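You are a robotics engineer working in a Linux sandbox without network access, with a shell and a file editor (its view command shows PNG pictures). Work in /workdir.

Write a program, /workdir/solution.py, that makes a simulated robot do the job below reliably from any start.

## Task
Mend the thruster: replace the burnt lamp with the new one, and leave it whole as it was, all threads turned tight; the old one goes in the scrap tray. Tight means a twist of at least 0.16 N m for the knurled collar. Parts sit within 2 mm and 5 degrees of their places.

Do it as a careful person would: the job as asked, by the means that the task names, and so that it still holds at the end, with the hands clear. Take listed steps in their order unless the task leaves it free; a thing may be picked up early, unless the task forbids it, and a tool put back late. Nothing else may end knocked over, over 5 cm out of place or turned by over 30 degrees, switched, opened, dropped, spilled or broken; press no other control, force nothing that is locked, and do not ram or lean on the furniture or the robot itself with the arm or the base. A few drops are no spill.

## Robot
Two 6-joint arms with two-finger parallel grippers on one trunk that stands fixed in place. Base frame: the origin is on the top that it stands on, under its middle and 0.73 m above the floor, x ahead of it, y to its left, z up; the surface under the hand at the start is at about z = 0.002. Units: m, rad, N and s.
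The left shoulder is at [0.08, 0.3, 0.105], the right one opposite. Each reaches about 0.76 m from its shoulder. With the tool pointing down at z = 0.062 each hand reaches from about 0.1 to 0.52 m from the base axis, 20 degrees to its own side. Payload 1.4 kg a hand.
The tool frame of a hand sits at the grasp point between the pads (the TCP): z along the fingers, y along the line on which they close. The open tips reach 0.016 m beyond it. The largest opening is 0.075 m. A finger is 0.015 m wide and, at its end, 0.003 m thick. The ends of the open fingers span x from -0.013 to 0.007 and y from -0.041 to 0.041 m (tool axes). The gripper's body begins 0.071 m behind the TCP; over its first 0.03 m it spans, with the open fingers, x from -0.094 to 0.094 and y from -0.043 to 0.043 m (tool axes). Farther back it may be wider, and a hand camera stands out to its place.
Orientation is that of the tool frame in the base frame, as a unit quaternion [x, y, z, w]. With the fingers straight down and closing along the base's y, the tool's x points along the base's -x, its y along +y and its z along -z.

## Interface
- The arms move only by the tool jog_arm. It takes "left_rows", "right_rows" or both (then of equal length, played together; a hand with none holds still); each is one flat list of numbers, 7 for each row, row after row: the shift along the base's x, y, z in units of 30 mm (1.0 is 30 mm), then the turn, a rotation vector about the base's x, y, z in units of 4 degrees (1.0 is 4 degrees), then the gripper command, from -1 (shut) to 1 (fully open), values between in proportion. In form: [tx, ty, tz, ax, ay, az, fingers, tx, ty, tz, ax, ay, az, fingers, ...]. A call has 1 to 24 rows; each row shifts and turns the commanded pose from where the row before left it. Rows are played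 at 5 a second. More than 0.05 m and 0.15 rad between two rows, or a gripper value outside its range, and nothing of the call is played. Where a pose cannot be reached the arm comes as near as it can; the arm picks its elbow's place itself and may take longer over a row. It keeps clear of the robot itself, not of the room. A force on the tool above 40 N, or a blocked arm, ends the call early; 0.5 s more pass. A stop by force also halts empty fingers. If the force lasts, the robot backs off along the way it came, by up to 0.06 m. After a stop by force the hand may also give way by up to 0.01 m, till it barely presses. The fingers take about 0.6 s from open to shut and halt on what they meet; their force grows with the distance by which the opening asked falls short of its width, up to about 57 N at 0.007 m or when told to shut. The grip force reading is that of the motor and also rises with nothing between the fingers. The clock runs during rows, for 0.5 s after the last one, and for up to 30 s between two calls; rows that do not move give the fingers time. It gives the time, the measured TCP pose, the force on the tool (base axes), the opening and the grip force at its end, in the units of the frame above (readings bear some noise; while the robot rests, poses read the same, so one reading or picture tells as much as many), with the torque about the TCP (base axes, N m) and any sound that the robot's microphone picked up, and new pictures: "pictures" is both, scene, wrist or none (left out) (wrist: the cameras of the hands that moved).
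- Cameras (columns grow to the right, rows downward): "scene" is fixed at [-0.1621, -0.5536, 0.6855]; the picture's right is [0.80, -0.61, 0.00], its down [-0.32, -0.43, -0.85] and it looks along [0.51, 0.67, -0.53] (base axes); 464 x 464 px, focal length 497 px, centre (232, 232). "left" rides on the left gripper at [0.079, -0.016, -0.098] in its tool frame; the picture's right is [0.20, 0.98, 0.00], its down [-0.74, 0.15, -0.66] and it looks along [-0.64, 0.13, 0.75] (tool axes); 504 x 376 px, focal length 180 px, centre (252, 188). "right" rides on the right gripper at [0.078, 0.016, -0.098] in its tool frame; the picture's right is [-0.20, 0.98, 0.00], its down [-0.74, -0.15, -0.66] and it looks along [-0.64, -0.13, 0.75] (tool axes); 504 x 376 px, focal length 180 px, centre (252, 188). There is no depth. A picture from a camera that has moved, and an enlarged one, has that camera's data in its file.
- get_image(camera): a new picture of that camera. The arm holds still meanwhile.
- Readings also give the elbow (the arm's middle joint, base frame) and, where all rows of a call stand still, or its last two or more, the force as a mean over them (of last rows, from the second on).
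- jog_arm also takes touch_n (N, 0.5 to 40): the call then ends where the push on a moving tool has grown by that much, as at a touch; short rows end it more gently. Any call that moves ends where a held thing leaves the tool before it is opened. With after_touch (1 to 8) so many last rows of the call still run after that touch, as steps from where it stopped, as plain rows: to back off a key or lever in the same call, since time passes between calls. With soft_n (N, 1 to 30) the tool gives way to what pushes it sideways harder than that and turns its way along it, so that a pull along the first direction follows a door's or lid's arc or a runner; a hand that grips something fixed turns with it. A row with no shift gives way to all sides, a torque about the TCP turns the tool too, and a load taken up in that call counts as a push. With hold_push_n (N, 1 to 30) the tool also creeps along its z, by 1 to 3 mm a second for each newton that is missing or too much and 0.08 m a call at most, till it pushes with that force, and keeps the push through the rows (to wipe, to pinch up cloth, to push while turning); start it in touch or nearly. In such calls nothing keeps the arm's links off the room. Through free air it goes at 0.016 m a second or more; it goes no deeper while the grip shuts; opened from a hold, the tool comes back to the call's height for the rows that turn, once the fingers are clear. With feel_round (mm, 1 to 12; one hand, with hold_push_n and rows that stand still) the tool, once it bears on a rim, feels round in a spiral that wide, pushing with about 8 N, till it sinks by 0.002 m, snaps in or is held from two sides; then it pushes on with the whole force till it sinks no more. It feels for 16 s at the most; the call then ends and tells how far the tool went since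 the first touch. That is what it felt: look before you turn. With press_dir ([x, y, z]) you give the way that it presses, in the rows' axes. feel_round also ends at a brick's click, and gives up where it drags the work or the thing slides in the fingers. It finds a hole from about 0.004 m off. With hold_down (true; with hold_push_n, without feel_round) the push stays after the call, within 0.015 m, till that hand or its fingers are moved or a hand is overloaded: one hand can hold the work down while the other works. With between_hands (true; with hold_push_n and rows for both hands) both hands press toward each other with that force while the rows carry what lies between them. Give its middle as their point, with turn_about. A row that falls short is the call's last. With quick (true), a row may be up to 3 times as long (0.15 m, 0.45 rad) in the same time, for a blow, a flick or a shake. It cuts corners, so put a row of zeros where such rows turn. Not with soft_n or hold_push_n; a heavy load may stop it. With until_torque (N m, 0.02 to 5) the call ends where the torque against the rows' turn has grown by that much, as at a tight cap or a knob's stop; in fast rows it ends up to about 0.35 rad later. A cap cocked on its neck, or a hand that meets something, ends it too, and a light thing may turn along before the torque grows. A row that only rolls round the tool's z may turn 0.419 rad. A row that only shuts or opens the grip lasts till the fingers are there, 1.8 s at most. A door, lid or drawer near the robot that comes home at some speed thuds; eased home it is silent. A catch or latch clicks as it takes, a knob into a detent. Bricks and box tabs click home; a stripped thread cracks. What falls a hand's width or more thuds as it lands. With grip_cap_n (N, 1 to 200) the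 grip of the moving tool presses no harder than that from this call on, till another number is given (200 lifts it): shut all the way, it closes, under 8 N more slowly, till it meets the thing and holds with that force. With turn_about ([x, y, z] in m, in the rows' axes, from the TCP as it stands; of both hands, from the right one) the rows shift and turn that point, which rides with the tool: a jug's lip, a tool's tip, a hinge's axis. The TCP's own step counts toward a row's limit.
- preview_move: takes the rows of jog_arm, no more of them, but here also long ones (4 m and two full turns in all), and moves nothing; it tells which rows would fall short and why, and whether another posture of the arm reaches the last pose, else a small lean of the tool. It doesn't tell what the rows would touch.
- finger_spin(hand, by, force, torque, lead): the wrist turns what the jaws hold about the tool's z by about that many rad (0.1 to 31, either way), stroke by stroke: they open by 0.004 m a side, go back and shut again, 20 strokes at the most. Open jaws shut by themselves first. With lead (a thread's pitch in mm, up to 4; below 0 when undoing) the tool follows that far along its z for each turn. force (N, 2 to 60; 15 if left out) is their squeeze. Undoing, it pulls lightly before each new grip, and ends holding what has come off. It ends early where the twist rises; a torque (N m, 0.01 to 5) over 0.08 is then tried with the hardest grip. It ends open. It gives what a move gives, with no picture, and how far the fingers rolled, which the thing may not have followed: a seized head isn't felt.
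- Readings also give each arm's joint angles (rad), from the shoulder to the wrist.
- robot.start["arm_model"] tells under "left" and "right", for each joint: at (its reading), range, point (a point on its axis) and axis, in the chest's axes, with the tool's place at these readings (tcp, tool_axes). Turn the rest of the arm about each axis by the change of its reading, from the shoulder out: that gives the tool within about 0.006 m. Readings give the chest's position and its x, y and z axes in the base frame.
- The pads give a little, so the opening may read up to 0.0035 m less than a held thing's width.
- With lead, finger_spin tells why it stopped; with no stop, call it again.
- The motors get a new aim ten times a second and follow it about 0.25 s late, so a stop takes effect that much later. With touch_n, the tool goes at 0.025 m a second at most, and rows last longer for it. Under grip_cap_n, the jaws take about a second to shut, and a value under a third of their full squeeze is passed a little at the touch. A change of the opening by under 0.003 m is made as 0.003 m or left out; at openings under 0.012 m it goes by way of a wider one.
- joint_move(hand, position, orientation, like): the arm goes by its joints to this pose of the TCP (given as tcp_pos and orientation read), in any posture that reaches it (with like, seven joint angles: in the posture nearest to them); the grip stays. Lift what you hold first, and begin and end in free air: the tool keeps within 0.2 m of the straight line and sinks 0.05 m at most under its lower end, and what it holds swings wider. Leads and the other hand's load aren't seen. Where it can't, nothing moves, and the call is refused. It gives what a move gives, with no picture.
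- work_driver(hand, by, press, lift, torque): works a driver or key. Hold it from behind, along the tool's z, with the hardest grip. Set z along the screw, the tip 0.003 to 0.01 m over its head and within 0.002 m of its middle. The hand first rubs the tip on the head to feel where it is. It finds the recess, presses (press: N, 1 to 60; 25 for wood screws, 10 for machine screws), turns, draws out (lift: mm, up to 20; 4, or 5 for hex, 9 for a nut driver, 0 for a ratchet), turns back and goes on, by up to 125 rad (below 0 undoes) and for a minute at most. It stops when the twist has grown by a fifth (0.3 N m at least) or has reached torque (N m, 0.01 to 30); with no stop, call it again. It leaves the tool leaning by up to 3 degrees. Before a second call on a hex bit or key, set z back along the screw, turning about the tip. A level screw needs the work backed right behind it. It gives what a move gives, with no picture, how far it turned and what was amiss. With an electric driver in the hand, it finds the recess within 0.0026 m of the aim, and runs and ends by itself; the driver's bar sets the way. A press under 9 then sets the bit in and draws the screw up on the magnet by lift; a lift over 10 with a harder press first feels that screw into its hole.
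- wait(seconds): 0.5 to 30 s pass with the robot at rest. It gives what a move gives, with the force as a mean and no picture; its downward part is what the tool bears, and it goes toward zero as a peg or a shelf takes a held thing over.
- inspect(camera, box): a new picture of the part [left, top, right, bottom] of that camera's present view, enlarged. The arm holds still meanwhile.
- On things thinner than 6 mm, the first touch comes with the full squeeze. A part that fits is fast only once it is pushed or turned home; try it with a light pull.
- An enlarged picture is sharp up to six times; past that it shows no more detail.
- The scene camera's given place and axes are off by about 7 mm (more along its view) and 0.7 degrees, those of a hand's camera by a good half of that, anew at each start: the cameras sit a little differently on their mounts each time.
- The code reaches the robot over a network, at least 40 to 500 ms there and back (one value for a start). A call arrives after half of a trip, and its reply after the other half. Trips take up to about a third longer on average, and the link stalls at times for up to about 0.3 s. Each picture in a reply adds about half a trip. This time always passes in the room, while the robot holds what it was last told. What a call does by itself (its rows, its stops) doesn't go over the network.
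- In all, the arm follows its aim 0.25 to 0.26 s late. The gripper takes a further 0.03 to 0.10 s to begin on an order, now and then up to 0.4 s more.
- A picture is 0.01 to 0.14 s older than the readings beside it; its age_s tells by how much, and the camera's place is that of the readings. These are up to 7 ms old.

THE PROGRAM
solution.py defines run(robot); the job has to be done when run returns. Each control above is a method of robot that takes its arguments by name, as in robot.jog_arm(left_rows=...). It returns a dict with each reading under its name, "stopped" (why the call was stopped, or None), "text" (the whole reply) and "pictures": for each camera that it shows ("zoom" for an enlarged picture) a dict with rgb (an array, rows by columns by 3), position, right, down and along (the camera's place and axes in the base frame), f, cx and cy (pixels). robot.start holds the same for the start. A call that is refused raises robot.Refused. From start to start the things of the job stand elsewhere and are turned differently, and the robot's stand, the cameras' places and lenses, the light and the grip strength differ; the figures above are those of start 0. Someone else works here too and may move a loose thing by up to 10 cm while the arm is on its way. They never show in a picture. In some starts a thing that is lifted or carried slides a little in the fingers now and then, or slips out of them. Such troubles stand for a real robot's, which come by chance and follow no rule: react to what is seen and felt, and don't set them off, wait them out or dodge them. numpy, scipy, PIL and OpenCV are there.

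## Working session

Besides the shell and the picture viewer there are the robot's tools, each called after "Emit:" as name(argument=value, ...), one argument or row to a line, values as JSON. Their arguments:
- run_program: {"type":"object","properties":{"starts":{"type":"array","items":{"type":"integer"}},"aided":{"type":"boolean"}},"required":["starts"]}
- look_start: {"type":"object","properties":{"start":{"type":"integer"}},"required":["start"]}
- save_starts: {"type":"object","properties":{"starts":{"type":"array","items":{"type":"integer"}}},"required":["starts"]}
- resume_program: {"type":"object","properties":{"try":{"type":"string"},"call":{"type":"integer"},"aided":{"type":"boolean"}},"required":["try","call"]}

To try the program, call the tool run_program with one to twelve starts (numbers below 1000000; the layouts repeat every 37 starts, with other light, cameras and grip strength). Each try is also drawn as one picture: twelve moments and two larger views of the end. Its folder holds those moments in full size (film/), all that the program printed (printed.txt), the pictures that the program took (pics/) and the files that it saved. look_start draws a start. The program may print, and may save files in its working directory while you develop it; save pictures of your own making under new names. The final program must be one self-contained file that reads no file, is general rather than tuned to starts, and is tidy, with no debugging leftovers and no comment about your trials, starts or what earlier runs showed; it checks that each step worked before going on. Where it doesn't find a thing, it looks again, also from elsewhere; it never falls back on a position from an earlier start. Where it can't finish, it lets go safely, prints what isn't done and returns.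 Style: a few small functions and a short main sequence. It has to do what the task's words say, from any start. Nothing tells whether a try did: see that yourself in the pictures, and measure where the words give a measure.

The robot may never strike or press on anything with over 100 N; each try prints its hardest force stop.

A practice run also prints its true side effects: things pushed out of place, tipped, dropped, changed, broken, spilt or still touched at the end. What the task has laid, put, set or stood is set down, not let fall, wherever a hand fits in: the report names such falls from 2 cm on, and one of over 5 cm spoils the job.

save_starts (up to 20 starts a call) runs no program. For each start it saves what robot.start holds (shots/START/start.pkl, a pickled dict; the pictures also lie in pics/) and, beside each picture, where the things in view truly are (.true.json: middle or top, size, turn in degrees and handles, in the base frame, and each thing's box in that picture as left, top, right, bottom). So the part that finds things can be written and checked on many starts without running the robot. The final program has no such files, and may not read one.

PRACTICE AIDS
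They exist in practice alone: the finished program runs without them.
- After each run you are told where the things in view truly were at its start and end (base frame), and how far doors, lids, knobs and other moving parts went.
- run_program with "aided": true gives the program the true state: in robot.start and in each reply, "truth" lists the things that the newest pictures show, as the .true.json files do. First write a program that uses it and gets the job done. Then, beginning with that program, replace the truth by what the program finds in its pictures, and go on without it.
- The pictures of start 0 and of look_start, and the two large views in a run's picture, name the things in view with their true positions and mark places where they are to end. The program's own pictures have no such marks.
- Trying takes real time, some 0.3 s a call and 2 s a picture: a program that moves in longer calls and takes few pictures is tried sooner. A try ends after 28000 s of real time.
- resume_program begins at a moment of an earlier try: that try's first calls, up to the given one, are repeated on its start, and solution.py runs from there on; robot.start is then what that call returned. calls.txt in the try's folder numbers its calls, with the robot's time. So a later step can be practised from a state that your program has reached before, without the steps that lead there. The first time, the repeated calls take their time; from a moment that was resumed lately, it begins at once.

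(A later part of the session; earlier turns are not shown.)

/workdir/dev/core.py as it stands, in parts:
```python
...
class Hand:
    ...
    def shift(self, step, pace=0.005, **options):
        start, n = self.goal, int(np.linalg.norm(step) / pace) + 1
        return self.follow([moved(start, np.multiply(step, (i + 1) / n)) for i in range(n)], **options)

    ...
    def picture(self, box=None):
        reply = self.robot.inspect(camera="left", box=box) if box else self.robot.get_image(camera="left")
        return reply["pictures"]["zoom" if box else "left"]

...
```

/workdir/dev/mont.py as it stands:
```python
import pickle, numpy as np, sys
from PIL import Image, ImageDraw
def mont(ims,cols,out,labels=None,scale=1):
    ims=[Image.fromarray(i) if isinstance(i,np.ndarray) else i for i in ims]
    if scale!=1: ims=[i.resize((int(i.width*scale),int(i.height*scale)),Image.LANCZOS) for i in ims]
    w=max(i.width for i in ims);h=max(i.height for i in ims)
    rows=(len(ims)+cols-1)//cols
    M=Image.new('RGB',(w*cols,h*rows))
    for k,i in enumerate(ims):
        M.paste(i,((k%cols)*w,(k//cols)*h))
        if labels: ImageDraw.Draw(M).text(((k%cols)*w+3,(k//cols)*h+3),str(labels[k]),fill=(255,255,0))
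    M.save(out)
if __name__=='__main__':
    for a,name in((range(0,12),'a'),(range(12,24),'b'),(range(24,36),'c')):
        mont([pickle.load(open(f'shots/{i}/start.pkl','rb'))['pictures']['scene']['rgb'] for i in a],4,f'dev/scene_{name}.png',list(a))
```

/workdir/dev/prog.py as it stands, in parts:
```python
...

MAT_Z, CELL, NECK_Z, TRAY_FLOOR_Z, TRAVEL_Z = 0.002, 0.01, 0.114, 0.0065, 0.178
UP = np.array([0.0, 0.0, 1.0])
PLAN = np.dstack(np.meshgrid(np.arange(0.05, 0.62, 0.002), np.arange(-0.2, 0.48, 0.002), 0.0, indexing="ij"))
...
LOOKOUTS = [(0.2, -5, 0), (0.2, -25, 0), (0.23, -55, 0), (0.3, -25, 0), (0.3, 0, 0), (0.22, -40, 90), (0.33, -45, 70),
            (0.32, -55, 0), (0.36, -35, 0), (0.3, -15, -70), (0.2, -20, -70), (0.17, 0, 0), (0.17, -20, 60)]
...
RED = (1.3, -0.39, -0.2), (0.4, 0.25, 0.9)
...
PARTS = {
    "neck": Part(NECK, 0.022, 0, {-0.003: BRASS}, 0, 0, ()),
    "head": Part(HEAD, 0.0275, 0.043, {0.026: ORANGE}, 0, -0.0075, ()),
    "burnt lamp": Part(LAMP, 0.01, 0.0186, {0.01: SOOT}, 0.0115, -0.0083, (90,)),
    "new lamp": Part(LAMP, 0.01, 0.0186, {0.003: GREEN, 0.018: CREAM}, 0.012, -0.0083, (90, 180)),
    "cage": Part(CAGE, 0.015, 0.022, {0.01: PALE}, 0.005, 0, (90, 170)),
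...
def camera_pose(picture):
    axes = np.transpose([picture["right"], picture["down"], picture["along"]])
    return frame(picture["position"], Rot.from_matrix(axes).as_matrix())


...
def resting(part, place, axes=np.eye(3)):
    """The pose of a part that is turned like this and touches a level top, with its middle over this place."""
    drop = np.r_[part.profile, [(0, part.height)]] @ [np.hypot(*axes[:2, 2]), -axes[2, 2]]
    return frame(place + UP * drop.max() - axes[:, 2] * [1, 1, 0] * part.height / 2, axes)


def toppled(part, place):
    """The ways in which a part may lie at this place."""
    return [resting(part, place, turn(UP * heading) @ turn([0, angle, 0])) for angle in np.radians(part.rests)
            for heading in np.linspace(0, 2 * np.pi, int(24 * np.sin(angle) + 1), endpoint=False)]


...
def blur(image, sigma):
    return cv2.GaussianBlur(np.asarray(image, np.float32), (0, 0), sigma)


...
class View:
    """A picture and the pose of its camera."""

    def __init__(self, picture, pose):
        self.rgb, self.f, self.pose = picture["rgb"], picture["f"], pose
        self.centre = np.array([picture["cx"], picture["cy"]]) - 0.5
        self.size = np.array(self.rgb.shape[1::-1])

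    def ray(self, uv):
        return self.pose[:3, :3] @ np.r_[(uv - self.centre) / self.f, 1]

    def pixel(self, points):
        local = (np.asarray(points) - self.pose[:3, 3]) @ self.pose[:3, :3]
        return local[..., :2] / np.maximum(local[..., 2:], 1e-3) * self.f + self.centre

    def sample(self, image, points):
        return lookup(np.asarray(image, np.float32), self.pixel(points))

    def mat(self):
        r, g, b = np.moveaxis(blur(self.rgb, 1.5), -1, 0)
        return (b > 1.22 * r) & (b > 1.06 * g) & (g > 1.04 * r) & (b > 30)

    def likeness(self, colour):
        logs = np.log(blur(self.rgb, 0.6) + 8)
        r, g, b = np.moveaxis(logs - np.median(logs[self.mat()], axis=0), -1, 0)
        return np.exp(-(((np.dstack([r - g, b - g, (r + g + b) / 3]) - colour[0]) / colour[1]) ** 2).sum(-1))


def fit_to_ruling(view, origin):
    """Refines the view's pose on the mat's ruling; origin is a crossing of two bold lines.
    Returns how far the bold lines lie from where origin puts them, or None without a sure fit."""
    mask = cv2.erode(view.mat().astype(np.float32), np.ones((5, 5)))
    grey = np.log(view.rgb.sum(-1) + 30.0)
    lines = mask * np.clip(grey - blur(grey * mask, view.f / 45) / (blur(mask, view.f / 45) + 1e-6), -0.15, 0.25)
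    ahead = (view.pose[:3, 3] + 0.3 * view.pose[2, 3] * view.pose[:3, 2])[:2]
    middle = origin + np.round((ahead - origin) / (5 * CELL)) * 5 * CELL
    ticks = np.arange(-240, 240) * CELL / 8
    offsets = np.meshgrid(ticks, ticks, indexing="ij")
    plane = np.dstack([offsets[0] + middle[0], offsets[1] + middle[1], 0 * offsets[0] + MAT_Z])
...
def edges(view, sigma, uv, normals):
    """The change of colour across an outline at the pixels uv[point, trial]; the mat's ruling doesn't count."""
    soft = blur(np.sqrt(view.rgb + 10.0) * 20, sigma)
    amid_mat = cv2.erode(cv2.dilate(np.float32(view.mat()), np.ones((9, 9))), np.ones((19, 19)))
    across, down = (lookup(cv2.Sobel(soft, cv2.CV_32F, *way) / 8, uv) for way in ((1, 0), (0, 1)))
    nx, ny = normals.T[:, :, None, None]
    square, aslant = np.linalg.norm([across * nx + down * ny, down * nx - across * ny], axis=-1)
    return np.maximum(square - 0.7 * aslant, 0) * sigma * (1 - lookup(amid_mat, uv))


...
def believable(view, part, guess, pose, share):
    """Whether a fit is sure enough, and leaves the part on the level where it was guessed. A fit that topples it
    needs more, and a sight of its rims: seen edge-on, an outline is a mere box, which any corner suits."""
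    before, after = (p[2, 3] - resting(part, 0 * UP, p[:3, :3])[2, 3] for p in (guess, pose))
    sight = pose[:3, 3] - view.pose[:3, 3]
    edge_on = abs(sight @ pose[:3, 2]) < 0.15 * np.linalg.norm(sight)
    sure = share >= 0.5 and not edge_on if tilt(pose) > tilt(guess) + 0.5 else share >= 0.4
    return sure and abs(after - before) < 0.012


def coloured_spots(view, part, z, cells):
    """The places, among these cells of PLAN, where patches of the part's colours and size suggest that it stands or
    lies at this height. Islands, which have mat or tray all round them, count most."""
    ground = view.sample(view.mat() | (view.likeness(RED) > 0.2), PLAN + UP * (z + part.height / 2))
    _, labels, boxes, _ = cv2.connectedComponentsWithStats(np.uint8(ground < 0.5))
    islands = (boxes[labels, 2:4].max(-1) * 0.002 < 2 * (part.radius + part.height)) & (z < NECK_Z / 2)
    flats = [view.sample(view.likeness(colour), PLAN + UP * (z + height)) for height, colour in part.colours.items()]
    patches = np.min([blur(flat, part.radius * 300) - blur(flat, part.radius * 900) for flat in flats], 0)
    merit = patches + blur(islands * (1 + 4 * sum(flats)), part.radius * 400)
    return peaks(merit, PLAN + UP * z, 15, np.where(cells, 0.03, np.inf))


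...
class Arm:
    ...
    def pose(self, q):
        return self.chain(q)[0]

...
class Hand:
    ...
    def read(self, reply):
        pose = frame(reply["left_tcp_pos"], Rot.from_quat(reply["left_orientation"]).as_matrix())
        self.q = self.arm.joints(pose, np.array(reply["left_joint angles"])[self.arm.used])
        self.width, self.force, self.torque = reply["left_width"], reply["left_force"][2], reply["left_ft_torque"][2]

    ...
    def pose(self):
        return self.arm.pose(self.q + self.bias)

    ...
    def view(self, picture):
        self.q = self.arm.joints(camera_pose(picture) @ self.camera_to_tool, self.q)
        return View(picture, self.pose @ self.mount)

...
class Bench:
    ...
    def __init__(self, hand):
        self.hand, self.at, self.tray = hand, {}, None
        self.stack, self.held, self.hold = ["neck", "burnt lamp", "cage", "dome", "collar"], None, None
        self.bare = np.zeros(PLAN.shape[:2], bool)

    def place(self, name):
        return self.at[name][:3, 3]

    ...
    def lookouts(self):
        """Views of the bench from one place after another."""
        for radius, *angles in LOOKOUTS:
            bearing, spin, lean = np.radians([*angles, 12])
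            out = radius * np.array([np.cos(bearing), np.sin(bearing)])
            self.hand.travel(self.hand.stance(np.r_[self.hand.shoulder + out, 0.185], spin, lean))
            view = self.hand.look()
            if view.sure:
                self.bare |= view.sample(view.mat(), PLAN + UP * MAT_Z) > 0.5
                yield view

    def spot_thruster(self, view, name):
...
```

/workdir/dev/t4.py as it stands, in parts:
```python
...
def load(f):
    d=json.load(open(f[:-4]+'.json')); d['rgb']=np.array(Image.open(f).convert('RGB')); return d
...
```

```bash
cd /workdir; python -c "
import sys; sys.path.insert(0,'dev')
from mont import mont
from PIL import Image
n=['154_zoom','173_zoom','179_left','198_left','214_left','224_left','225_zoom','231_left','240_left']
mont([Image.open(f'runs/052_start255/pics/{k}.png').convert('RGB').resize((504,376)) for k in n],3,'dev/m.png',n)
"
```

```text
(no output)
```

View /workdir/dev/m.png

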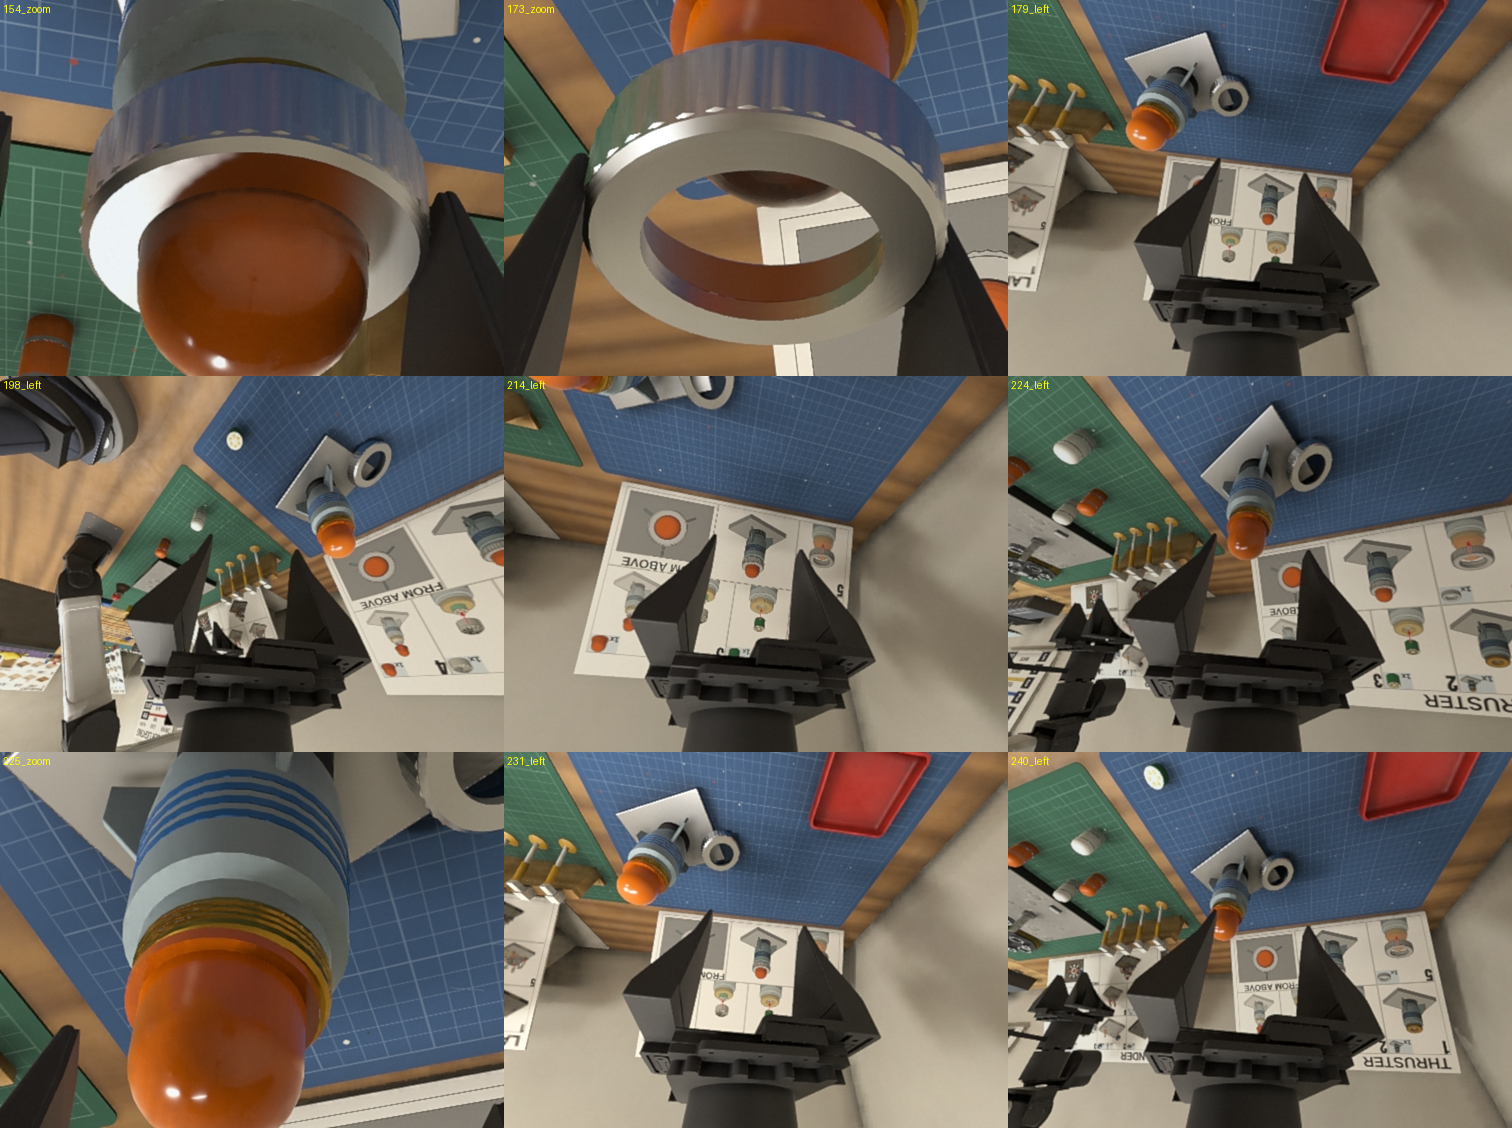

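```bash
cd /workdir; cat dev/wrap.py; cat dev/stub.py; cat dev/tr.py; cat dev/sf.py; for f in runs/0[3-5]*/printed.txt; do if grep -q "slipped" $f; then echo "$f: $(grep -E 'slipped|Not done|Can.t' $f | cut -c1-90 | tr '\n' '|')"; fi; done
```

```text
"""dev-only: runs prog with logging"""
import sys, pickle, time, copy, functools, numpy as np
sys.path.insert(0,'/workdir/dev')
import prog as P
np.set_printoptions(precision=1,suppress=True,linewidth=250)
F=None; LOG=[]; LOOKS=[]; S=type('S',(),dict(drops=0,dropped=None,n=0,truth=None,bench=None,last=None,states={},trace=None))
def out(*a): print(f'[{S.n}]',*a,file=F,flush=True)
def mm(p): return np.round(np.asarray(p)*1e3,1)
def truth(*names):
    return ' '.join(f"{t['name']}{t['centre']}y{t['yaw']:.0f}t{t['tilt']}" for t in S.truth or [] if 'centre' in t and any(n in t['name'] for n in names))
def tname(n): return {'new lamp':'lamp','neck':'body'}.get(n,n)
class Spy:
    def __init__(s,robot): s.robot=robot; s.start=robot.start; s.Refused=robot.Refused; S.truth=robot.start.get('truth')
    def __getattr__(s,name):
        def call(**kw):
            b=S.bench
            if name=='jog_arm' and S.drops and b and b.held and b.hand.held_width and b.held in S.which and 'until_torque' not in kw and not(b.held=='collar' and 'collar' in b.stack):
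                n=len(kw['left_rows'])//7; hit=np.nonzero(S.rng.random(n)<S.p)[0]
                if len(hit):
                    S.drops-=1; j=2*(b.hand.width+.008)/.075-1
                    kw['left_rows']=kw['left_rows'][:7*hit[0]+7]+[0,0,0,0,0,0,j]*2+[0,0,0,0,0,0,-1]*5
                    kw['left_rows']=kw['left_rows'][-7*24:]
                    r=s.robot.jog_arm(**kw); S.n+=1; out('  !! DROP',b.held,'from',mm(r['left_tcp_pos']),'neck',mm(b.place('neck')),r['left_width']); S.dropped=b.held; return r
            r=getattr(s.robot,name)(**kw); S.n+=1; S.last=r
            if name=='preview_move':
                if 'fall short' in r['text']: out('  !! preview',r['text'][:150])
                return r
            if r.get('truth'): S.truth=r['truth']
            S.elbow=max(getattr(S,'elbow',0),r.get('left_elbow',[0,0])[1])
            ex=[l for l in r['text'].split('\n') if l and not l.startswith(('t:','left_','right_','chest','left joints allow','right joints allow','head pan','truth')) and 'times; it has' not in l and not l.startswith(('hardest press','stops so far')) and l!='taken']
            if ex or r['stopped']: out(f'  !! {name}:',r['stopped'] or '',*ex, 'w',r['left_width'])
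            if S.trace is not None and name=='jog_arm': S.trace.append(r)
            return r
        return call
def hook(owner,name):
    def deco(f):
        orig=getattr(owner,name); setattr(owner,name,lambda *a,**k:f(orig,*a,**k))
    return deco
@hook(P,'fit_part')
def _(o,view,profile,guesses,reach,others,loose):
    T,sc=o(view,profile,guesses,reach,others,loose); b=S.bench; guess=guesses[0]
    LOG.append(dict(n=S.n,name=S.name,view=view,guess=guess,guesses=guesses,reach=reach,others=others,loose=loose,T=T,sc=sc,held=b.held,tool=b.hand.pose,width=b.hand.width,truth=S.truth))
    extra=''
    if b.held==S.name: H=np.linalg.inv(b.hand.pose)@T; extra=f'hold{mm(H[:3,3])}{np.degrees(np.arcsin(H[:2,2]))}'
    out(f'   fit {S.name} {mm(T[:3,3])}',f'd{mm(T[:3,3]-guess[:3,3])}' if len(guesses)==1 else f'x{len(guesses)}',f'tilt{np.degrees(P.tilt(T)):.0f}@{np.degrees(np.arctan2(T[1,2],T[0,2])):.0f}' if loose else '',f'sc{sc:.2f}',extra); return T,sc
@hook(P,'green_end_down')
def _(o,view,pose):
    r=o(view,pose)
    if r is not pose: out('   !! flipped')
    return r
@hook(P,'set_down')
def _(o,b,place,spin,lean=None):
    out('   set_down',mm(place),round(np.degrees(spin)),lean and round(np.degrees(lean))); return o(b,place,spin,lean)
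@hook(P,'grasp_across')
def _(o,b,name):
    g=o(b,name); out('   grasp across',mm(g[:3,3]),'z',g[:3,2].round(2),'ease',mm(b.ease(g)),truth(tname(name))); return g
@hook(P.Bench,'measure')
def _(o,b,name,*a,**k): S.name=name; return o(b,name,*a,**k)
@hook(P.Hand,'look')
def _(o,h):
    before=h.pose; v=o(h); d=P.gap(before,h.pose); LOOKS.append(dict(n=S.n,view=v,truth=S.truth,q=h.q,bias=h.bias,origin=h.origin))
    if not v.sure or np.abs(d[:3]).max()>0.004: out('   look',v.sure,mm(d[:3]),np.degrees(d[3:]),'bias',np.degrees(h.bias))
    return v
@hook(P.Hand,'find_eye')
def _(o,h,s): e=o(h,s); out('   eye',None if e is None else mm(e-P.CAMERA_AT)); return e
@hook(P,'tray_in')
def _(o,v): e=o(v); out('   tray',None if e is None else mm(e)); return e
@hook(P.Bench,'best_spin')
def _(o,b,p):
    s=o(b,p)
    if p[2]<0.05: out('   spin',round(np.degrees(s)),'at',mm(p),'ease',mm(b.ease(b.hand.stance(p+P.UP*.005,s))))
    return s
@hook(P.Hand,'steer')
def _(o,h,pose,*a,**k):
    S.trace=[]; left=o(h,pose,*a,**k); tr,S.trace=S.trace,None; t=[]
    for r in tr[-12:]:
        e=mm(h.arm.pose(h.arm.joints(P.frame(r['left_tcp_pos'],P.Rot.from_quat(r['left_orientation']).as_matrix()),h.q)+h.bias)[:3,3]-pose[:3,3]); t.append(f"({e[0]},{e[1]},{e[2]}|{r['left_force'][2]:.0f})")
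    out('   steer',len(tr),'left',mm(left),*t); return left
@hook(P.Hand,'settle')
def _(o,h,pose,*a,**k):
    S.trace=[]; first=mm(h.pose[:3,3]-pose[:3,3]); o(h,pose,*a,**k); tr,S.trace=S.trace,None; t=[]
    if len(tr)<5: return
    for r in tr:
        e=mm(h.arm.pose(h.arm.joints(P.frame(r['left_tcp_pos'],P.Rot.from_quat(r['left_orientation']).as_matrix()),h.q)+h.bias)[:3,3]-pose[:3,3]); t.append(f"({e[0]},{e[1]},{e[2]}|{r['left_force'][2]:.0f})")
    out('   settle',len(tr),first,*t,np.degrees(P.gap(h.pose,pose)[3:]))
@hook(P,'nip_up')
def _(o,b,span,idle,tw):
    S.trace=[]; ok=o(b,span,idle,tw); tr,S.trace=S.trace,None
    out('   nip',ok,'idle',round(idle,2),*[r['left_ft_torque'][2] for r in tr],truth('collar','body')); return ok
for fn in('shut_on','let_go'):
    @hook(P,fn)
    def _(o,b,*a,fn=fn,**k):
        name=b.held or a[0]; T=b.hand.torque; o(b,*a,**k); out(f'  {fn} {name} w{b.hand.width} T{T}',truth(tname(name),*(['body'] if name=='collar' else [])))
def state(b):
    return dict(n=S.n,bench={k:copy.deepcopy(v) for k,v in b.__dict__.items() if k!='hand'},hand={k:copy.deepcopy(v) for k,v in b.hand.__dict__.items() if k!='robot'})
def topple(b,name,times=1,twist=0):
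    """dev only: lays a part on its side (or upside down) and forgets it"""
    h=b.hand; part=P.PARTS[name]; out('TOPPLE',name,times)
    for k in range(times):
        T=b.at[name]; axis=T[:3,2]; mid=b.place(name)+axis*min(part.profile[:,1].max()/2,.012); mid[2]=max(mid[2],.014)
        gs=[h.stance(mid,s,l)@P.frame([.012*max(-l,0),0,.005]) for s in np.radians(range(-120,121,10)) for l in np.radians([-40,40])]
        ups=np.array([h.stance(mid,0,l)[2,:3] for l in np.radians([-40,40])])
        g=max((g for g in gs if abs(axis@g[:3,1])<.1),key=lambda g:200*min(b.ease(g),.008)-min(ups@g[:3,:3].T@axis))
        out('   dev grasp ease',mm(b.ease(g)))
        P.close_in(b,name,g); P.shut_on(b,name); P.lift(b)
        lean=max(np.radians([-40,40]),key=lambda l:P.tilt(h.stance(mid,0,l)@b.hold))
        if name in('dome','collar') and k==0: lean*=1.2 if name=='collar' else 1.05
        sp=b.free_spots(); sp=sp[::len(sp)//40+1]
        last=k==times-1
        lay=lambda p,s:b.carrying(P.resting(part,p,(h.stance(p,s,lean)@b.hold)[:3,:3])[:3,3],s,lean)
        spins=np.radians([twist] if last and twist is not None and lean>0 else [-90,90])
        p,s=max(((p,s) for p in sp for s in spins),key=lambda x:10*min(b.ease(lay(*x)),.01)+(0 if last else min(b.ease(h.stance(x[0]+P.UP*.008,x[1],-np.clip(lean,-.69,.69))),.01)))
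        P.hover(b,p); P.set_down(b,p,s,lean)
        if name not in b.at: b.search(name)
    out('TOPPLED',truth(tname(name))); b.lose(name)
@hook(P.Bench,'search')
def _(o,b,name):
    try: o(b,name)
    finally: out('  !! searched',name,mm(b.place(name)) if name in b.at else None,round(np.degrees(P.tilt(b.at[name]))) if name in b.at else '',truth(tname(name)))
def run(robot,resume=None,stop=None,then=None,before={},drops=0,p=1/150,which=tuple(P.PARTS)):
    """resume=(run folder, step number)"""
    global F
    S.drops,S.p,S.which,S.rng=drops,p,which,np.random.default_rng()
    F=open('trace.txt','w'); spy=Spy(robot); t0=time.time(); steps=list(P.STEPS); first=0; LOG.clear(); LOOKS.clear(); S.n=0; S.states={}; S.elbow=0
    def staged(i,st):
        def go(b,*a):
            S.bench=b; S.states[i]=state(b); out(f'STEP {i}',st[0],f'real {time.time()-t0:.0f}s',truth('body'))
            if i in before: before[i](b); S.states[i+10]=state(b); out(f'STEP {i+10}')
            return st[1](b,*a)
        return (st[0],go,*st[2:])
    Bench,Hand=P.Bench,P.Hand
    if resume:
        first=resume[1]%10; d=pickle.load(open(f'/workdir/runs/{resume[0]}/states.pkl','rb'))[resume[1]]; S.n=d['n']
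        h=Hand.__new__(Hand); h.held_width=0; h.__dict__.update(d['hand']); h.robot=spy; h.arm.used=np.array([1,1,0,1,1,1,1],bool); h.read(robot.start)
        b=Bench(h); b.__dict__.update(d['bench']); P.Hand=lambda r:h; P.Bench=lambda h:b; S.bench=b
    P.STEPS=[staged(i,s) for i,s in enumerate(steps)][first:stop]
    try:
        if then: then(S.bench)
        else: P.run(spy)
        out('END',f'real {time.time()-t0:.0f}s','elbow',S.elbow,'corner',mm(S.bench.corners()),truth('body','lamp','cage','dome','collar','tray'))
    finally:
        P.STEPS=steps; P.Bench,P.Hand=Bench,Hand
        pickle.dump(S.states,open('states.pkl','wb')); pickle.dump(LOG,open('fits.pkl','wb')); pickle.dump(LOOKS,open('looks.pkl','wb'))
import sys; sys.path.insert(0,'/workdir/dev')
import wrap
def run(robot): wrap.run(robot)
"""short digest of traces: tr.py prefix [starts]"""
import sys,glob,re
for d in sorted(glob.glob(f'/workdir/runs/{sys.argv[1]}*')):
    if len(sys.argv)>2 and d.split('start')[-1] not in sys.argv[2:]: continue
    print('==',d.split('/')[-1]); low={}; last=None
    for l in open(d+'/trace.txt'):
        l=l.rstrip()
        m=re.search(r'fit (.+?) \[.*sc(\S+)',l)
        h=re.search(r'hold\[(.*?)\]',l)
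        if 'shut_on' in l: last=None
        if h and float(m[2])>=0.4:
            z=float(h[1].split()[2]); plan={'collar':19.9,'dome':24.7,'cage':20.8}.get(m[1],27.1)
            if abs(z-(plan if last is None else last))>(3 if last is None else 1.5): print('   slid?',last,l[:140])
            last=z
        if m:
            sc=float(m[2])
            if sc>=0.4: low[m[1]]=min(low.get(m[1],1),sc)
            elif sc>0.37 or 'hold' in l: print(l[:130])
        elif 'END' in l: pass
        elif 'nip True' in l: print(re.sub('thruster |knurled |scrap |vane ','',re.sub(r'idle (\S+) .*((\s\S+){9} thruster body)',r'idle \1 ..\2',l))[:330])
        elif '!! preview' in l: pass
        elif '!!' in l or 'look False' in l: print(l[:200])
        elif ' steer ' in l and float(l.split()[4])>3.5 and '|-' not in l[-8:]: print(l[:30],l[-75:])
    print('   '+open(d+'/printed.txt').read()[-600:])
"""show fits: sf.py run 'expr on f' [cols scale] - overlays of logged fits"""
import sys,glob,pickle,numpy as np,cv2; sys.path.insert(0,'/workdir/dev')
import prog as P
from mont import *
def draw(f,T=None):
    v=f['view']; im=cv2.resize(np.ascontiguousarray(v.rgb),None,fx=2,fy=2,interpolation=cv2.INTER_CUBIC)
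    _,uv,_=P.trace(v,P.PARTS[f['name']].profile,f['T'] if T is None else T,f['others'])
    for u in uv: cv2.circle(im,tuple(np.round(u*2+0.5).astype(int)),1,(0,255,0),-1)
    return Image.fromarray(im)
def fits(run): return pickle.load(open(glob.glob(f'/workdir/runs/{run}*')[0]+'/fits.pkl','rb'))
if __name__=='__main__':
    L=[f for f in fits(sys.argv[1]) if eval(sys.argv[2],dict(f))][:12]
    mont([draw(f) for f in L],int(sys.argv[3]) if len(sys.argv)>3 else 3,'/workdir/dev/m.png',[f"{f['n']} {f['name']} {f['sc']:.2f}" for f in L],float(sys.argv[4]) if len(sys.argv)>4 else 0.6)
runs/041_start34/printed.txt: Once more: the cage slipped out of the fingers.|
runs/042_start112/printed.txt: Once more: the cage slipped out of the fingers.|
runs/042_start119/printed.txt: Once more: the dome slipped out of the fingers.|Can't take the dome off: the arm was stopped on its way.|Not done: take the dome off; take the cage off; put the burnt lamp in the scrap tray; put |
runs/042_start122/printed.txt: Once more: the collar slipped out of the fingers.|Once more: the cage slipped out of the fingers.|
runs/046_start51/printed.txt: Once more for the burnt lamp: it slipped out of the fingers.|
runs/046_start53/printed.txt: Once more for the collar: it slipped out of the fingers.|Can't screw the collar tight: the hand can't get at the collar.|Not done: screw the collar tight|
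runs/046_start55/printed.txt: Once more for the cage: it slipped out of the fingers.|Once more for the collar: it slipped out of the fingers.|Can't screw the collar tight: the arm was stopped on its way.|Not done: screw the collar tight|
runs/046_start56/printed.txt: Once more for the dome: it slipped out of the fingers.|Once more for the dome: it slipped out of the fingers.|
runs/046_start57/printed.txt: Once more for the burnt lamp: it slipped out of the fingers.|Once more for the new lamp: it slipped out of the fingers.|
runs/046_start58/printed.txt: Once more for the collar: it slipped out of the fingers.|Once more for the dome: it slipped out of the fingers.|Once more for the dome: it slipped out of the fingers.|
runs/046_start60/printed.txt: Once more for the collar: it slipped out of the fingers.|Once more for the dome: it slipped out of the fingers.|
runs/048_start55/printed.txt: Once more for the cage: it slipped out of the fingers.|
runs/048_start57/printed.txt: Once more for the cage: it slipped out of the fingers.|Once more for the collar: it slipped out of the fingers.|
runs/048_start61/printed.txt: Once more for the new lamp: it slipped out of the fingers.|Can't put the new lamp in: the new lamp keeps getting away.|Not done: put the new lamp in; put the cage back; put the dome back; screw the collar tigh|
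runs/048_start62/printed.txt: Once more for the collar: it slipped out of the fingers.|Once more for the new lamp: it slipped out of the fingers.|
runs/048_start63/printed.txt: Once more for the cage: it slipped out of the fingers.|Once more for the cage: it slipped out of the fingers.|Once more for the cage: it slipped out of the fingers.|Once more for the cage: it slipped out of the fingers.|Once more for the cage: it slipped out of the fingers.|
runs/048_start64/printed.txt: Once more for the collar: it slipped out of the fingers.|
runs/048_start65/printed.txt: Once more for the dome: it slipped out of the fingers.|Once more for the burnt lamp: it slipped out of the fingers.|
runs/048_start67/printed.txt: Once more for the cage: it slipped out of the fingers.|
runs/049_start229/printed.txt: Once more for the dome: it slipped out of the fingers.|
runs/051_start242/printed.txt: Once more for the collar: it slipped out of the fingers.|Once more for the collar: it slipped out of the fingers.|
runs/052_start249/printed.txt: Once more for the collar: it slipped out of the fingers.|
runs/052_start255/printed.txt: Once more for the collar: it slipped out of the fingers.|Can't take the collar off: the collar is nowhere to be seen.|Not done: take the collar off; take the dome off; take the cage off; put the burnt lamp in|
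```

```bash
cd /workdir; python -c "
import sys,glob,os; sys.path.insert(0,'dev')
from mont import mont
from PIL import Image
fs=[f for f in sorted(glob.glob('runs/052_start255/pics/*_zoom.png')) if int(os.path.basename(f)[:3])>179]
mont([Image.open(f).convert('RGB').resize((168,125)) for f in fs],9,'dev/m.png',[os.path.basename(f)[:3] for f in fs])
"; cat runs/052_start255/pics/180_zoom.json; ls shots/0/pics; python -c "
import json;d=json.load(open('shots/0/pics/000_scene.true.json'))
for t in (d if isinstance(d,list) else d.get('things',d)): 
    if 'thruster' in str(t) or 'collar' in str(t): print(t)"
```

```text
{"position": [0.1584, 0.2671, 0.2758], "right": [-0.0706, 0.9968, -0.0383], "down": [0.5839, 0.0725, 0.8086], "along": [0.8087, 0.0347, -0.5872], "f": 1082.0, "cx": 708.0, "cy": 326.0, "age_s": 0.046}000_left.json
000_left.png
000_left.true.json
000_right.json
000_right.png
000_right.true.json
000_scene.json
000_scene.png
000_scene.true.json
{'name': 'thruster body', 'centre': [0.353, 0.081, 0.058], 'size': [0.12, 0.09, 0.112], 'yaw': -97.0, 'tilt': 0, 'foot_top_z': [0.002, 0.114], 'box': [211, 259, 278, 319]}
{'name': 'thruster dome', 'centre': [0.353, 0.081, 0.132], 'size': [0.042, 0.042, 0.035], 'yaw': -97.0, 'tilt': 0, 'foot_top_z': [0.114, 0.149], 'box': [235, 236, 253, 254]}
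{'name': 'knurled collar', 'centre': [0.353, 0.081, 0.114], 'size': [0.055, 0.055, 0.016], 'yaw': -97.0, 'tilt': 0, 'foot_top_z': [0.106, 0.122], 'box': [230, 244, 258, 264]}
```

View /workdir/dev/m.png

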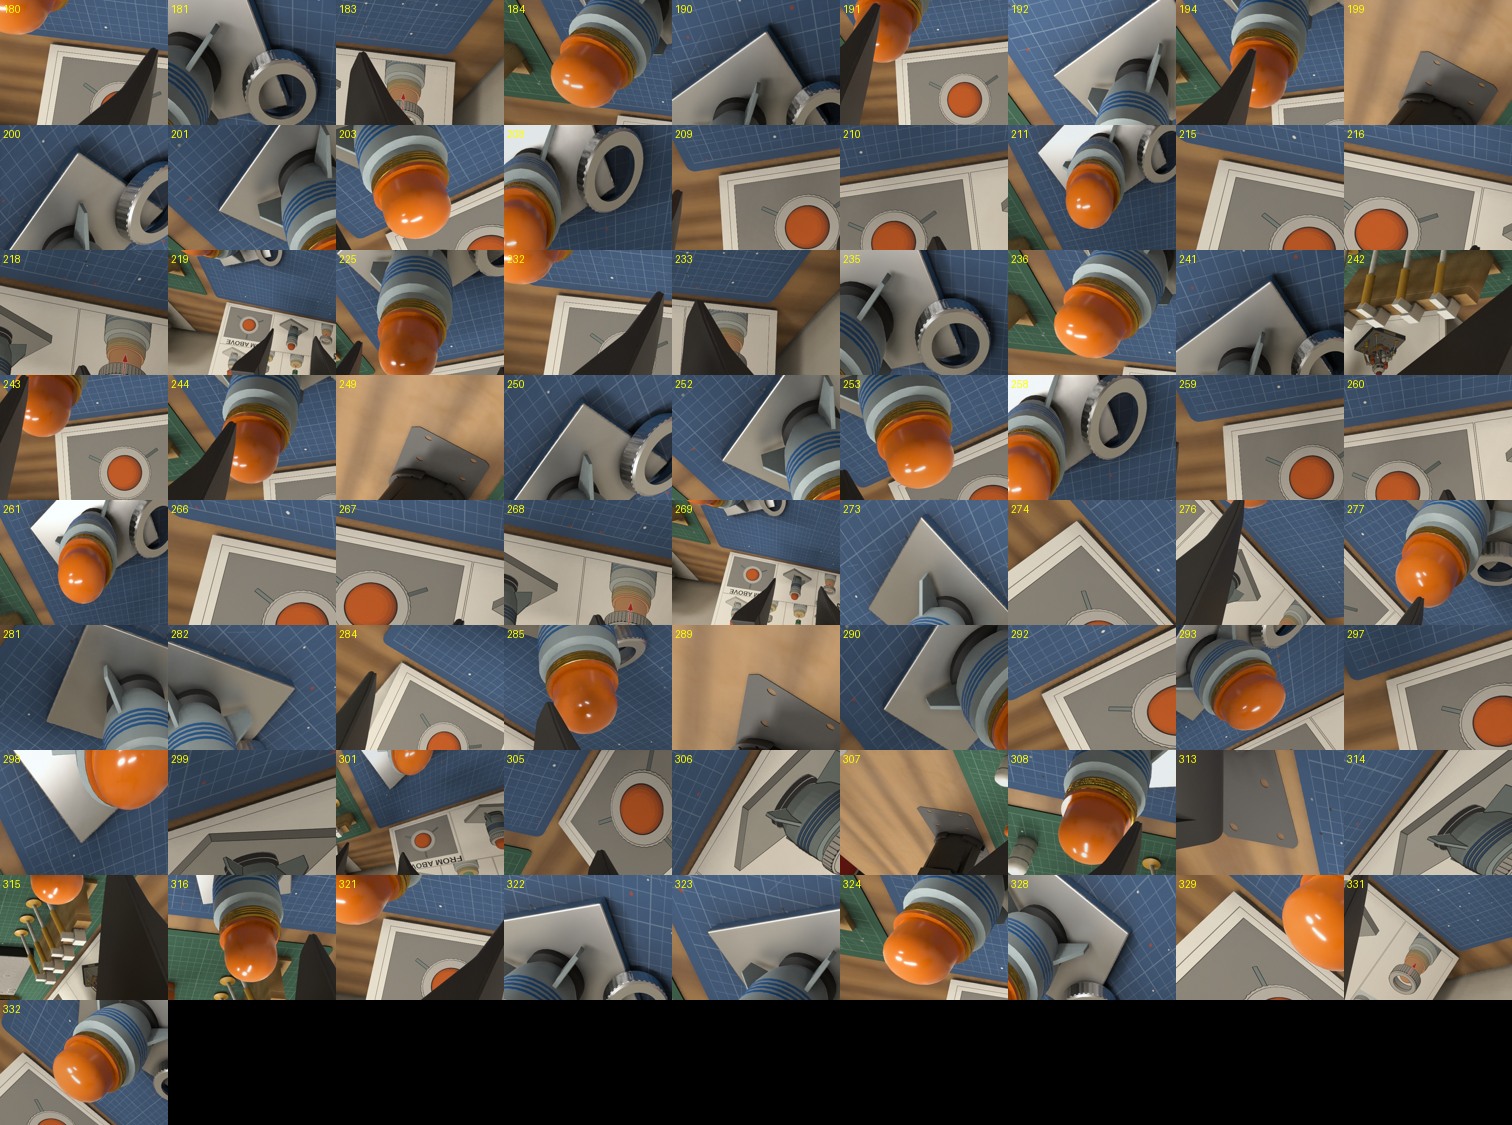

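```bash
cd /workdir; grep -h "searched" runs/04[6-9]*/trace.txt runs/05[01]*/trace.txt | cut -c1-150 | wc -l; grep -H "searched" runs/04[6-9]*/trace.txt runs/05[01]*/trace.txt | sed 's/runs\///;s/\/trace.txt//;s/!! searched//;s/thruster //g;s/knurled //' | cut -c1-125; echo; grep -h "  spin " runs/04[89]*/trace.txt runs/05[01]*/trace.txt | awk '{print $NF}' | sort -n | uniq -c | head -20 | tr '\n' ' '
```

```text
57
046_start51:[276]    burnt lamp [304.9 274.5   6.5] 0 burnt lamp[0.305, 0.277, 0.016]y-51t0
046_start53:[570]    collar [565.6  -6.5  30.2] 91 collar[0.392, 0.229, 0.12]y-93t0
046_start55:[243]    cage [390.9 122.   27.6] 99 vane cage[0.477, 0.347, 0.013]y-90t0
046_start55:[268]    cage [400.6 116.2  16.7] 98 vane cage[0.477, 0.347, 0.013]y-90t0
046_start55:[301]    cage [394.5 119.5  23.5] 98 vane cage[0.477, 0.347, 0.013]y-90t0
046_start55:[330]    cage [487.3 354.1   2. ] 0 vane cage[0.477, 0.347, 0.013]y-90t0
046_start55:[342]    cage [461.3 286.4   2. ] 0 vane cage[0.451, 0.279, 0.013]y-60t0
046_start55:[781]    collar [448.5 226.   36.2] 87 collar[0.436, 0.153, 0.12]y-57t0
046_start55:[796]    collar [ 482.   256.1 -141. ] 99 collar[0.426, 0.152, 0.12]y-47t0
046_start56:[290]    new lamp [447.3 -18.2   2. ] 0 lamp[0.446, -0.015, 0.012]y165t0 burnt lamp[0.327, 0.089, 0.016]y-130t0
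046_start56:[440]    dome [263.1 170.9   2. ] 0 dome[0.263, 0.174, 0.02]y-123t0
046_start56:[506]    dome [368.6 232.1 113.9] 0 dome[0.368, 0.235, 0.132]y-103t0
046_start57:[279]    burnt lamp [302.7 298.7   6.5] 0 burnt lamp[0.302, 0.291, 0.016]y-72t0
046_start57:[366]    new lamp [515.2 -11.6  23.9] 15 lamp[0.396, 0.084, 0.115]y114t0 burnt lamp[0.303, 0.283, 0.016]y-75t0
046_start57:[378]    new lamp [516.7 -10.9  22.1] 15 lamp[0.396, 0.084, 0.115]y114t0 burnt lamp[0.303, 0.283, 0.016]y-75t0
046_start57:[393]    new lamp [398.   89.3 104.4] 1 lamp[0.396, 0.084, 0.115]y114t0 burnt lamp[0.303, 0.283, 0.016]y-75t0
046_start58:[158]    collar [389.6  41.1   2. ] 0 collar[0.379, 0.044, 0.01]y-145t0
046_start58:[243]    dome [438.3 154.3 113.9] 0 dome[0.428, 0.157, 0.132]y-120t0
046_start58:[559]    dome [440.1 280.7   2. ] 0 dome[0.43, 0.283, 0.02]y-103t0
046_start60:[323]    new lamp [341.9  24.8   2. ] 0 lamp[0.341, 0.018, 0.012]y-116t0 burnt lamp[0.301, 0.283, 0.016]y-14t0
046_start60:[481]    dome [418.6 259.5   2. ] 0 dome[0.418, 0.252, 0.02]y-31t0
047_start53:[498]    collar [382.9 225.7 111.5] 1 collar[0.392, 0.229, 0.12]y-93t0
048_start55:[437]    cage [444.7 160.2 115.2] 0 vane cage[0.436, 0.152, 0.125]y-111t0
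048_start57:[243]    cage [269.6 149.9   2. ] 0 vane cage[0.269, 0.143, 0.013]y-105t0
048_start57:[572]    collar [397.7 209.5   2. ] 0 collar[0.397, 0.202, 0.01]y-32t0
048_start61:[357]    new lamp [444.7 145.4  10.7] 90 lamp[0.434, 0.141, 0.012]y-108t90
048_start61:[466]    new lamp [472.2 282.   13.9] 74 lamp[0.48, 0.281, 0.015]y94t45 burnt lamp[0.302, 0.386, 0.016]y-57t0
048_start61:[478]    new lamp [473.6 282.1  12.8] 74 lamp[0.48, 0.281, 0.015]y94t45 burnt lamp[0.302, 0.386, 0.016]y-57t0
048_start61:[490]    new lamp [472.  281.9  14.2] 74 lamp[0.48, 0.281, 0.015]y94t45 burnt lamp[0.302, 0.386, 0.016]y-57t0
048_start61:[502]    new lamp [472.6 282.   13.6] 74 lamp[0.48, 0.281, 0.015]y94t45 burnt lamp[0.302, 0.386, 0.016]y-57t0
048_start61:[514]    new lamp [474.1 282.2  12.5] 75 lamp[0.48, 0.281, 0.015]y94t45 burnt lamp[0.302, 0.386, 0.016]y-57t0
048_start61:[526]    new lamp [473.1 282.   13.3] 74 lamp[0.48, 0.281, 0.015]y94t45 burnt lamp[0.302, 0.386, 0.016]y-57t0
048_start61:[538]    new lamp [472.3 282.   14. ] 74 lamp[0.48, 0.281, 0.015]y94t45 burnt lamp[0.302, 0.386, 0.016]y-57t0
048_start61:[550]    new lamp [472.4 282.   13.8] 74 lamp[0.48, 0.281, 0.015]y94t45 burnt lamp[0.302, 0.386, 0.016]y-57t0
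048_start61:[562]    new lamp [473.2 282.1  13.2] 74 lamp[0.48, 0.281, 0.015]y94t45 burnt lamp[0.302, 0.386, 0.016]y-57t0
048_start61:[574]    new lamp [472.7 282.   13.6] 74 lamp[0.48, 0.281, 0.015]y94t45 burnt lamp[0.302, 0.386, 0.016]y-57t0
048_start62:[139]    collar [320.7  58.3   2. ] 0 collar[0.32, 0.051, 0.01]y-18t0
048_start62:[368]    new lamp [416.1 134.8 109. ] 14 lamp[0.413, 0.127, 0.119]y170t14 burnt lamp[0.302, 0.284, 0.016]y-28t0
048_start63:[375]    cage [461.6 301.8   2. ] 0 vane cage[0.461, 0.295, 0.013]y12t0
048_start63:[407]    cage [443.9 253.4   2. ] 0 vane cage[0.444, 0.246, 0.013]y4t0
048_start63:[433]    cage [441.2 250.9   2. ] 0 vane cage[0.441, 0.244, 0.013]y15t0
048_start63:[464]    cage [435.2 255.2   2. ] 0 vane cage[0.435, 0.248, 0.013]y25t0
048_start63:[489]    cage [435.2 254.2   2. ] 0 vane cage[0.435, 0.247, 0.013]y27t0
048_start64:[507]    collar [286.3  52.8   2. ] 0 collar[0.286, 0.056, 0.01]y-44t0
048_start65:[196]    dome [270.6 169.2   2. ] 0 dome[0.27, 0.172, 0.02]y-43t0
048_start65:[324]    burnt lamp [303.3 281.8   6.5] 0 burnt lamp[0.303, 0.284, 0.016]y-8t0
048_start65:[886]    dome [351.6 163.6   2. ] 0 dome[0.351, 0.166, 0.02]y-32t0
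048_start67:[240]    cage [335.6 378.4   2. ] 0 vane cage[0.335, 0.381, 0.013]y-2t0
048_start67:[417]    new lamp [249.6  49.9   1.7] 1 lamp[0.249, 0.053, 0.012]y112t0 burnt lamp[0.202, 0.118, 0.016]y-72t0
049_start225:[460]    dome [449.6  33.1   2. ] 0 dome[0.449, 0.026, 0.02]y-111t0
049_start227:[438]    dome [511.6 302.7   2. ] 0 dome[0.511, 0.295, 0.02]y-90t0
049_start229:[186]    dome [447.2 270.    2. ] 0 dome[0.447, 0.263, 0.02]y-68t0
049_start232:[291]    new lamp [444.3  92.6   2. ] 0 lamp[0.443, 0.086, 0.012]y-173t0 burnt lamp[0.304, 0.386, 0.016]y-58t0
049_start233:[348]    cage [385.1 350.    2. ] 0 vane cage[0.385, 0.353, 0.013]y-50t0
051_start242:[160]    collar [396.2 212.1   2. ] 0 collar[0.406, 0.205, 0.01]y-28t0
051_start242:[191]    collar [396.9 211.8   2. ] 0 collar[0.407, 0.205, 0.01]y-26t0
051_start244:[290]    new lamp [328.9 -28.4   2. ] 0 lamp[0.328, -0.025, 0.012]y69t0 burnt lamp[0.302, 0.285, 0.016]y-49t0

      1 -12.5       1 3.8       1 10.9       1 11.4       1 13.3       1 15.1       1 18.8       1 20.6       1 21.4       1 21.5       1 23.2       1 24.1       2 24.3       1 24.5     441 25.0 
```

```bash
cd /workdir; ls dev/prog_051.py && python - <<'E'
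s=open('dev/prog.py').read()
def rep(a,b):
    global s
    assert s.count(a)==1,a
    s=s.replace(a,b)
rep('''MAT_Z, CELL, NECK_Z, TRAY_FLOOR_Z, TRAVEL_Z = 0.002, 0.01, 0.114, 0.0065, 0.178
''','''MAT_Z, CELL, PLATE_Z, NECK_Z, TRAY_FLOOR_Z, TRAVEL_Z = 0.002, 0.01, 0.012, 0.114, 0.0065, 0.178
''')
rep('''def toppled(part, place):''','''def level(part, pose):
    """The height of a part's lowest point."""
    return pose[2, 3] - resting(part, 0 * UP, pose[:3, :3])[2, 3]


def toppled(part, place):''')
rep('''    before, after = (p[2, 3] - resting(part, 0 * UP, p[:3, :3])[2, 3] for p in (guess, pose))
''','')
rep('''    return sure and abs(after - before) < 0.012''','''    return sure and abs(level(part, pose) - level(part, guess)) < 0.012''')
rep('''    """The change of colour across an outline at the pixels uv[point, trial]; the mat's ruling doesn't count."""''',
    '''    """The change of colour across an outline, at a row of pixels for each point; the mat's ruling doesn't count."""''')
rep('''    """A picture and the pose of its camera."""

    def __init__(self, picture, pose):
        self.rgb, self.f, self.pose = picture["rgb"], picture["f"], pose
''','''    """A picture and the pose of its camera; first is the first view from the same place."""

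    def __init__(self, picture, pose):
        self.rgb, self.f, self.pose, self.first = picture["rgb"], picture["f"], pose, self
''')
rep('''

def fit_to_ruling(view, origin):''','''
    def changes(self, points):
        """Which points of a grid look other than they did at first, even allowing for a small shift."""
        now, then = (view.sample(np.log(blur(view.rgb, 1) + 20), points) for view in (self, self.first))
        both = (now > 3).all(-1) & (cv2.erode(then, np.ones((5, 5))) > 3).all(-1)
        now -= np.median((now - then)[both], axis=0)
        beyond = np.maximum(now - cv2.dilate(then, np.ones((3, 3))), cv2.erode(then, np.ones((3, 3))) - now)
        return both & (beyond.max(-1) > 0.2)


def fit_to_ruling(view, origin):''')
rep('''    lies at this height. Islands, which have mat or tray all round them, count most."""
    ground = view.sample(view.mat() | (view.likeness(RED) > 0.2), PLAN + UP * (z + part.height / 2))
''','''    lies at this height. Islands, which have mat or tray all round them, and changes count most."""
    plane = PLAN + UP * (z + part.height / 2)
    ground = view.sample(view.mat() | (view.likeness(RED) > 0.2), plane)
''')
rep('''    merit = patches + blur(islands * (1 + 4 * sum(flats)), part.radius * 400)
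''','''    merit = patches + blur((islands + 2.0 * view.changes(plane)) * (1 + 4 * sum(flats)), part.radius * 400)
''')
rep('''        self.bare = np.zeros(PLAN.shape[:2], bool)
''','''        self.bare, self.first_views = np.zeros(PLAN.shape[:2], bool), {}
''')
rep('''        for radius, *angles in LOOKOUTS:
''','''        for number, (radius, *angles) in enumerate(LOOKOUTS):
''')
rep('''                yield view
''','''                view.first = self.first_views.setdefault(number, view)
                yield view
''')
open('dev/prog.py','w').write(s)
E
cat > dev/chg.py <<'E'
"""offline: rank of the true spot with and without the change cue, on run 052_start255's pictures and on logged searches"""
import sys,glob,json,pickle,re,numpy as np,cv2; sys.path.insert(0,'/workdir/dev')
import prog as P
from PIL import Image
from mont import mont
def load(n,origin):
    d=json.load(open(f'/workdir/runs/052_start255/pics/{n}_left.json')); d['rgb']=np.array(Image.open(f'/workdir/runs/052_start255/pics/{n}_left.png').convert('RGB'))
    v=P.View(d,P.camera_pose(d)); 
    if origin[1] is not None: v.pose=origin[1]@v.pose
    p0=v.pose.copy()
    off=P.fit_to_ruling(v,np.zeros(2) if origin[0] is None else origin[0])
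    if off is None: return None
    if origin[0] is None: origin[0],off=off,0
    v.pose[:2,3]-=off; return v
if __name__=='__main__':
    o=[None,None]; first=[load(n,o) for n in('005','012','018','023')]; later=[load(n,o) for n in('179','189','198','207')]
    ims=[]
    for a,b in zip(first,later):
        if a is None or b is None: print('none'); continue
        part=P.PARTS['collar']; cells=(P.PLAN[...,0]<.55)&(P.PLAN[...,1]<.45)
        print('old',(P.coloured_spots(b,part,P.MAT_Z,cells)[:,:2]*1e3).round().tolist()); b.first=a
        print('new',(P.coloured_spots(b,part,P.MAT_Z,cells)[:,:2]*1e3).round().tolist())
        pl=P.PLAN+P.UP*.01; im=b.sample(b.rgb,pl).astype(np.uint8); c=b.changes(pl); im2=im.copy(); im2[c]=(255,0,255); ims+=[a.sample(a.rgb,pl).astype(np.uint8)[::-1,::-1],im2[::-1,::-1]]
    mont(ims,4,'/workdir/dev/m.png')
E
python dev/chg.py
```

```text
dev/prog_051.py
old [[482.0, 114.0], [292.0, 202.0], [276.0, 118.0]]
new [[484.0, 430.0], [304.0, 228.0], [340.0, 116.0]]
old [[256.0, 182.0], [152.0, 108.0], [480.0, 114.0]]
new [[538.0, -200.0], [306.0, 224.0], [504.0, -128.0]]
old [[152.0, 108.0], [50.0, -200.0], [260.0, 186.0]]
new [[306.0, 222.0], [354.0, 146.0], [426.0, 40.0]]
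old [[300.0, 204.0], [482.0, 114.0], [544.0, -128.0]]
new [[312.0, 228.0], [548.0, -36.0], [482.0, 114.0]]
```

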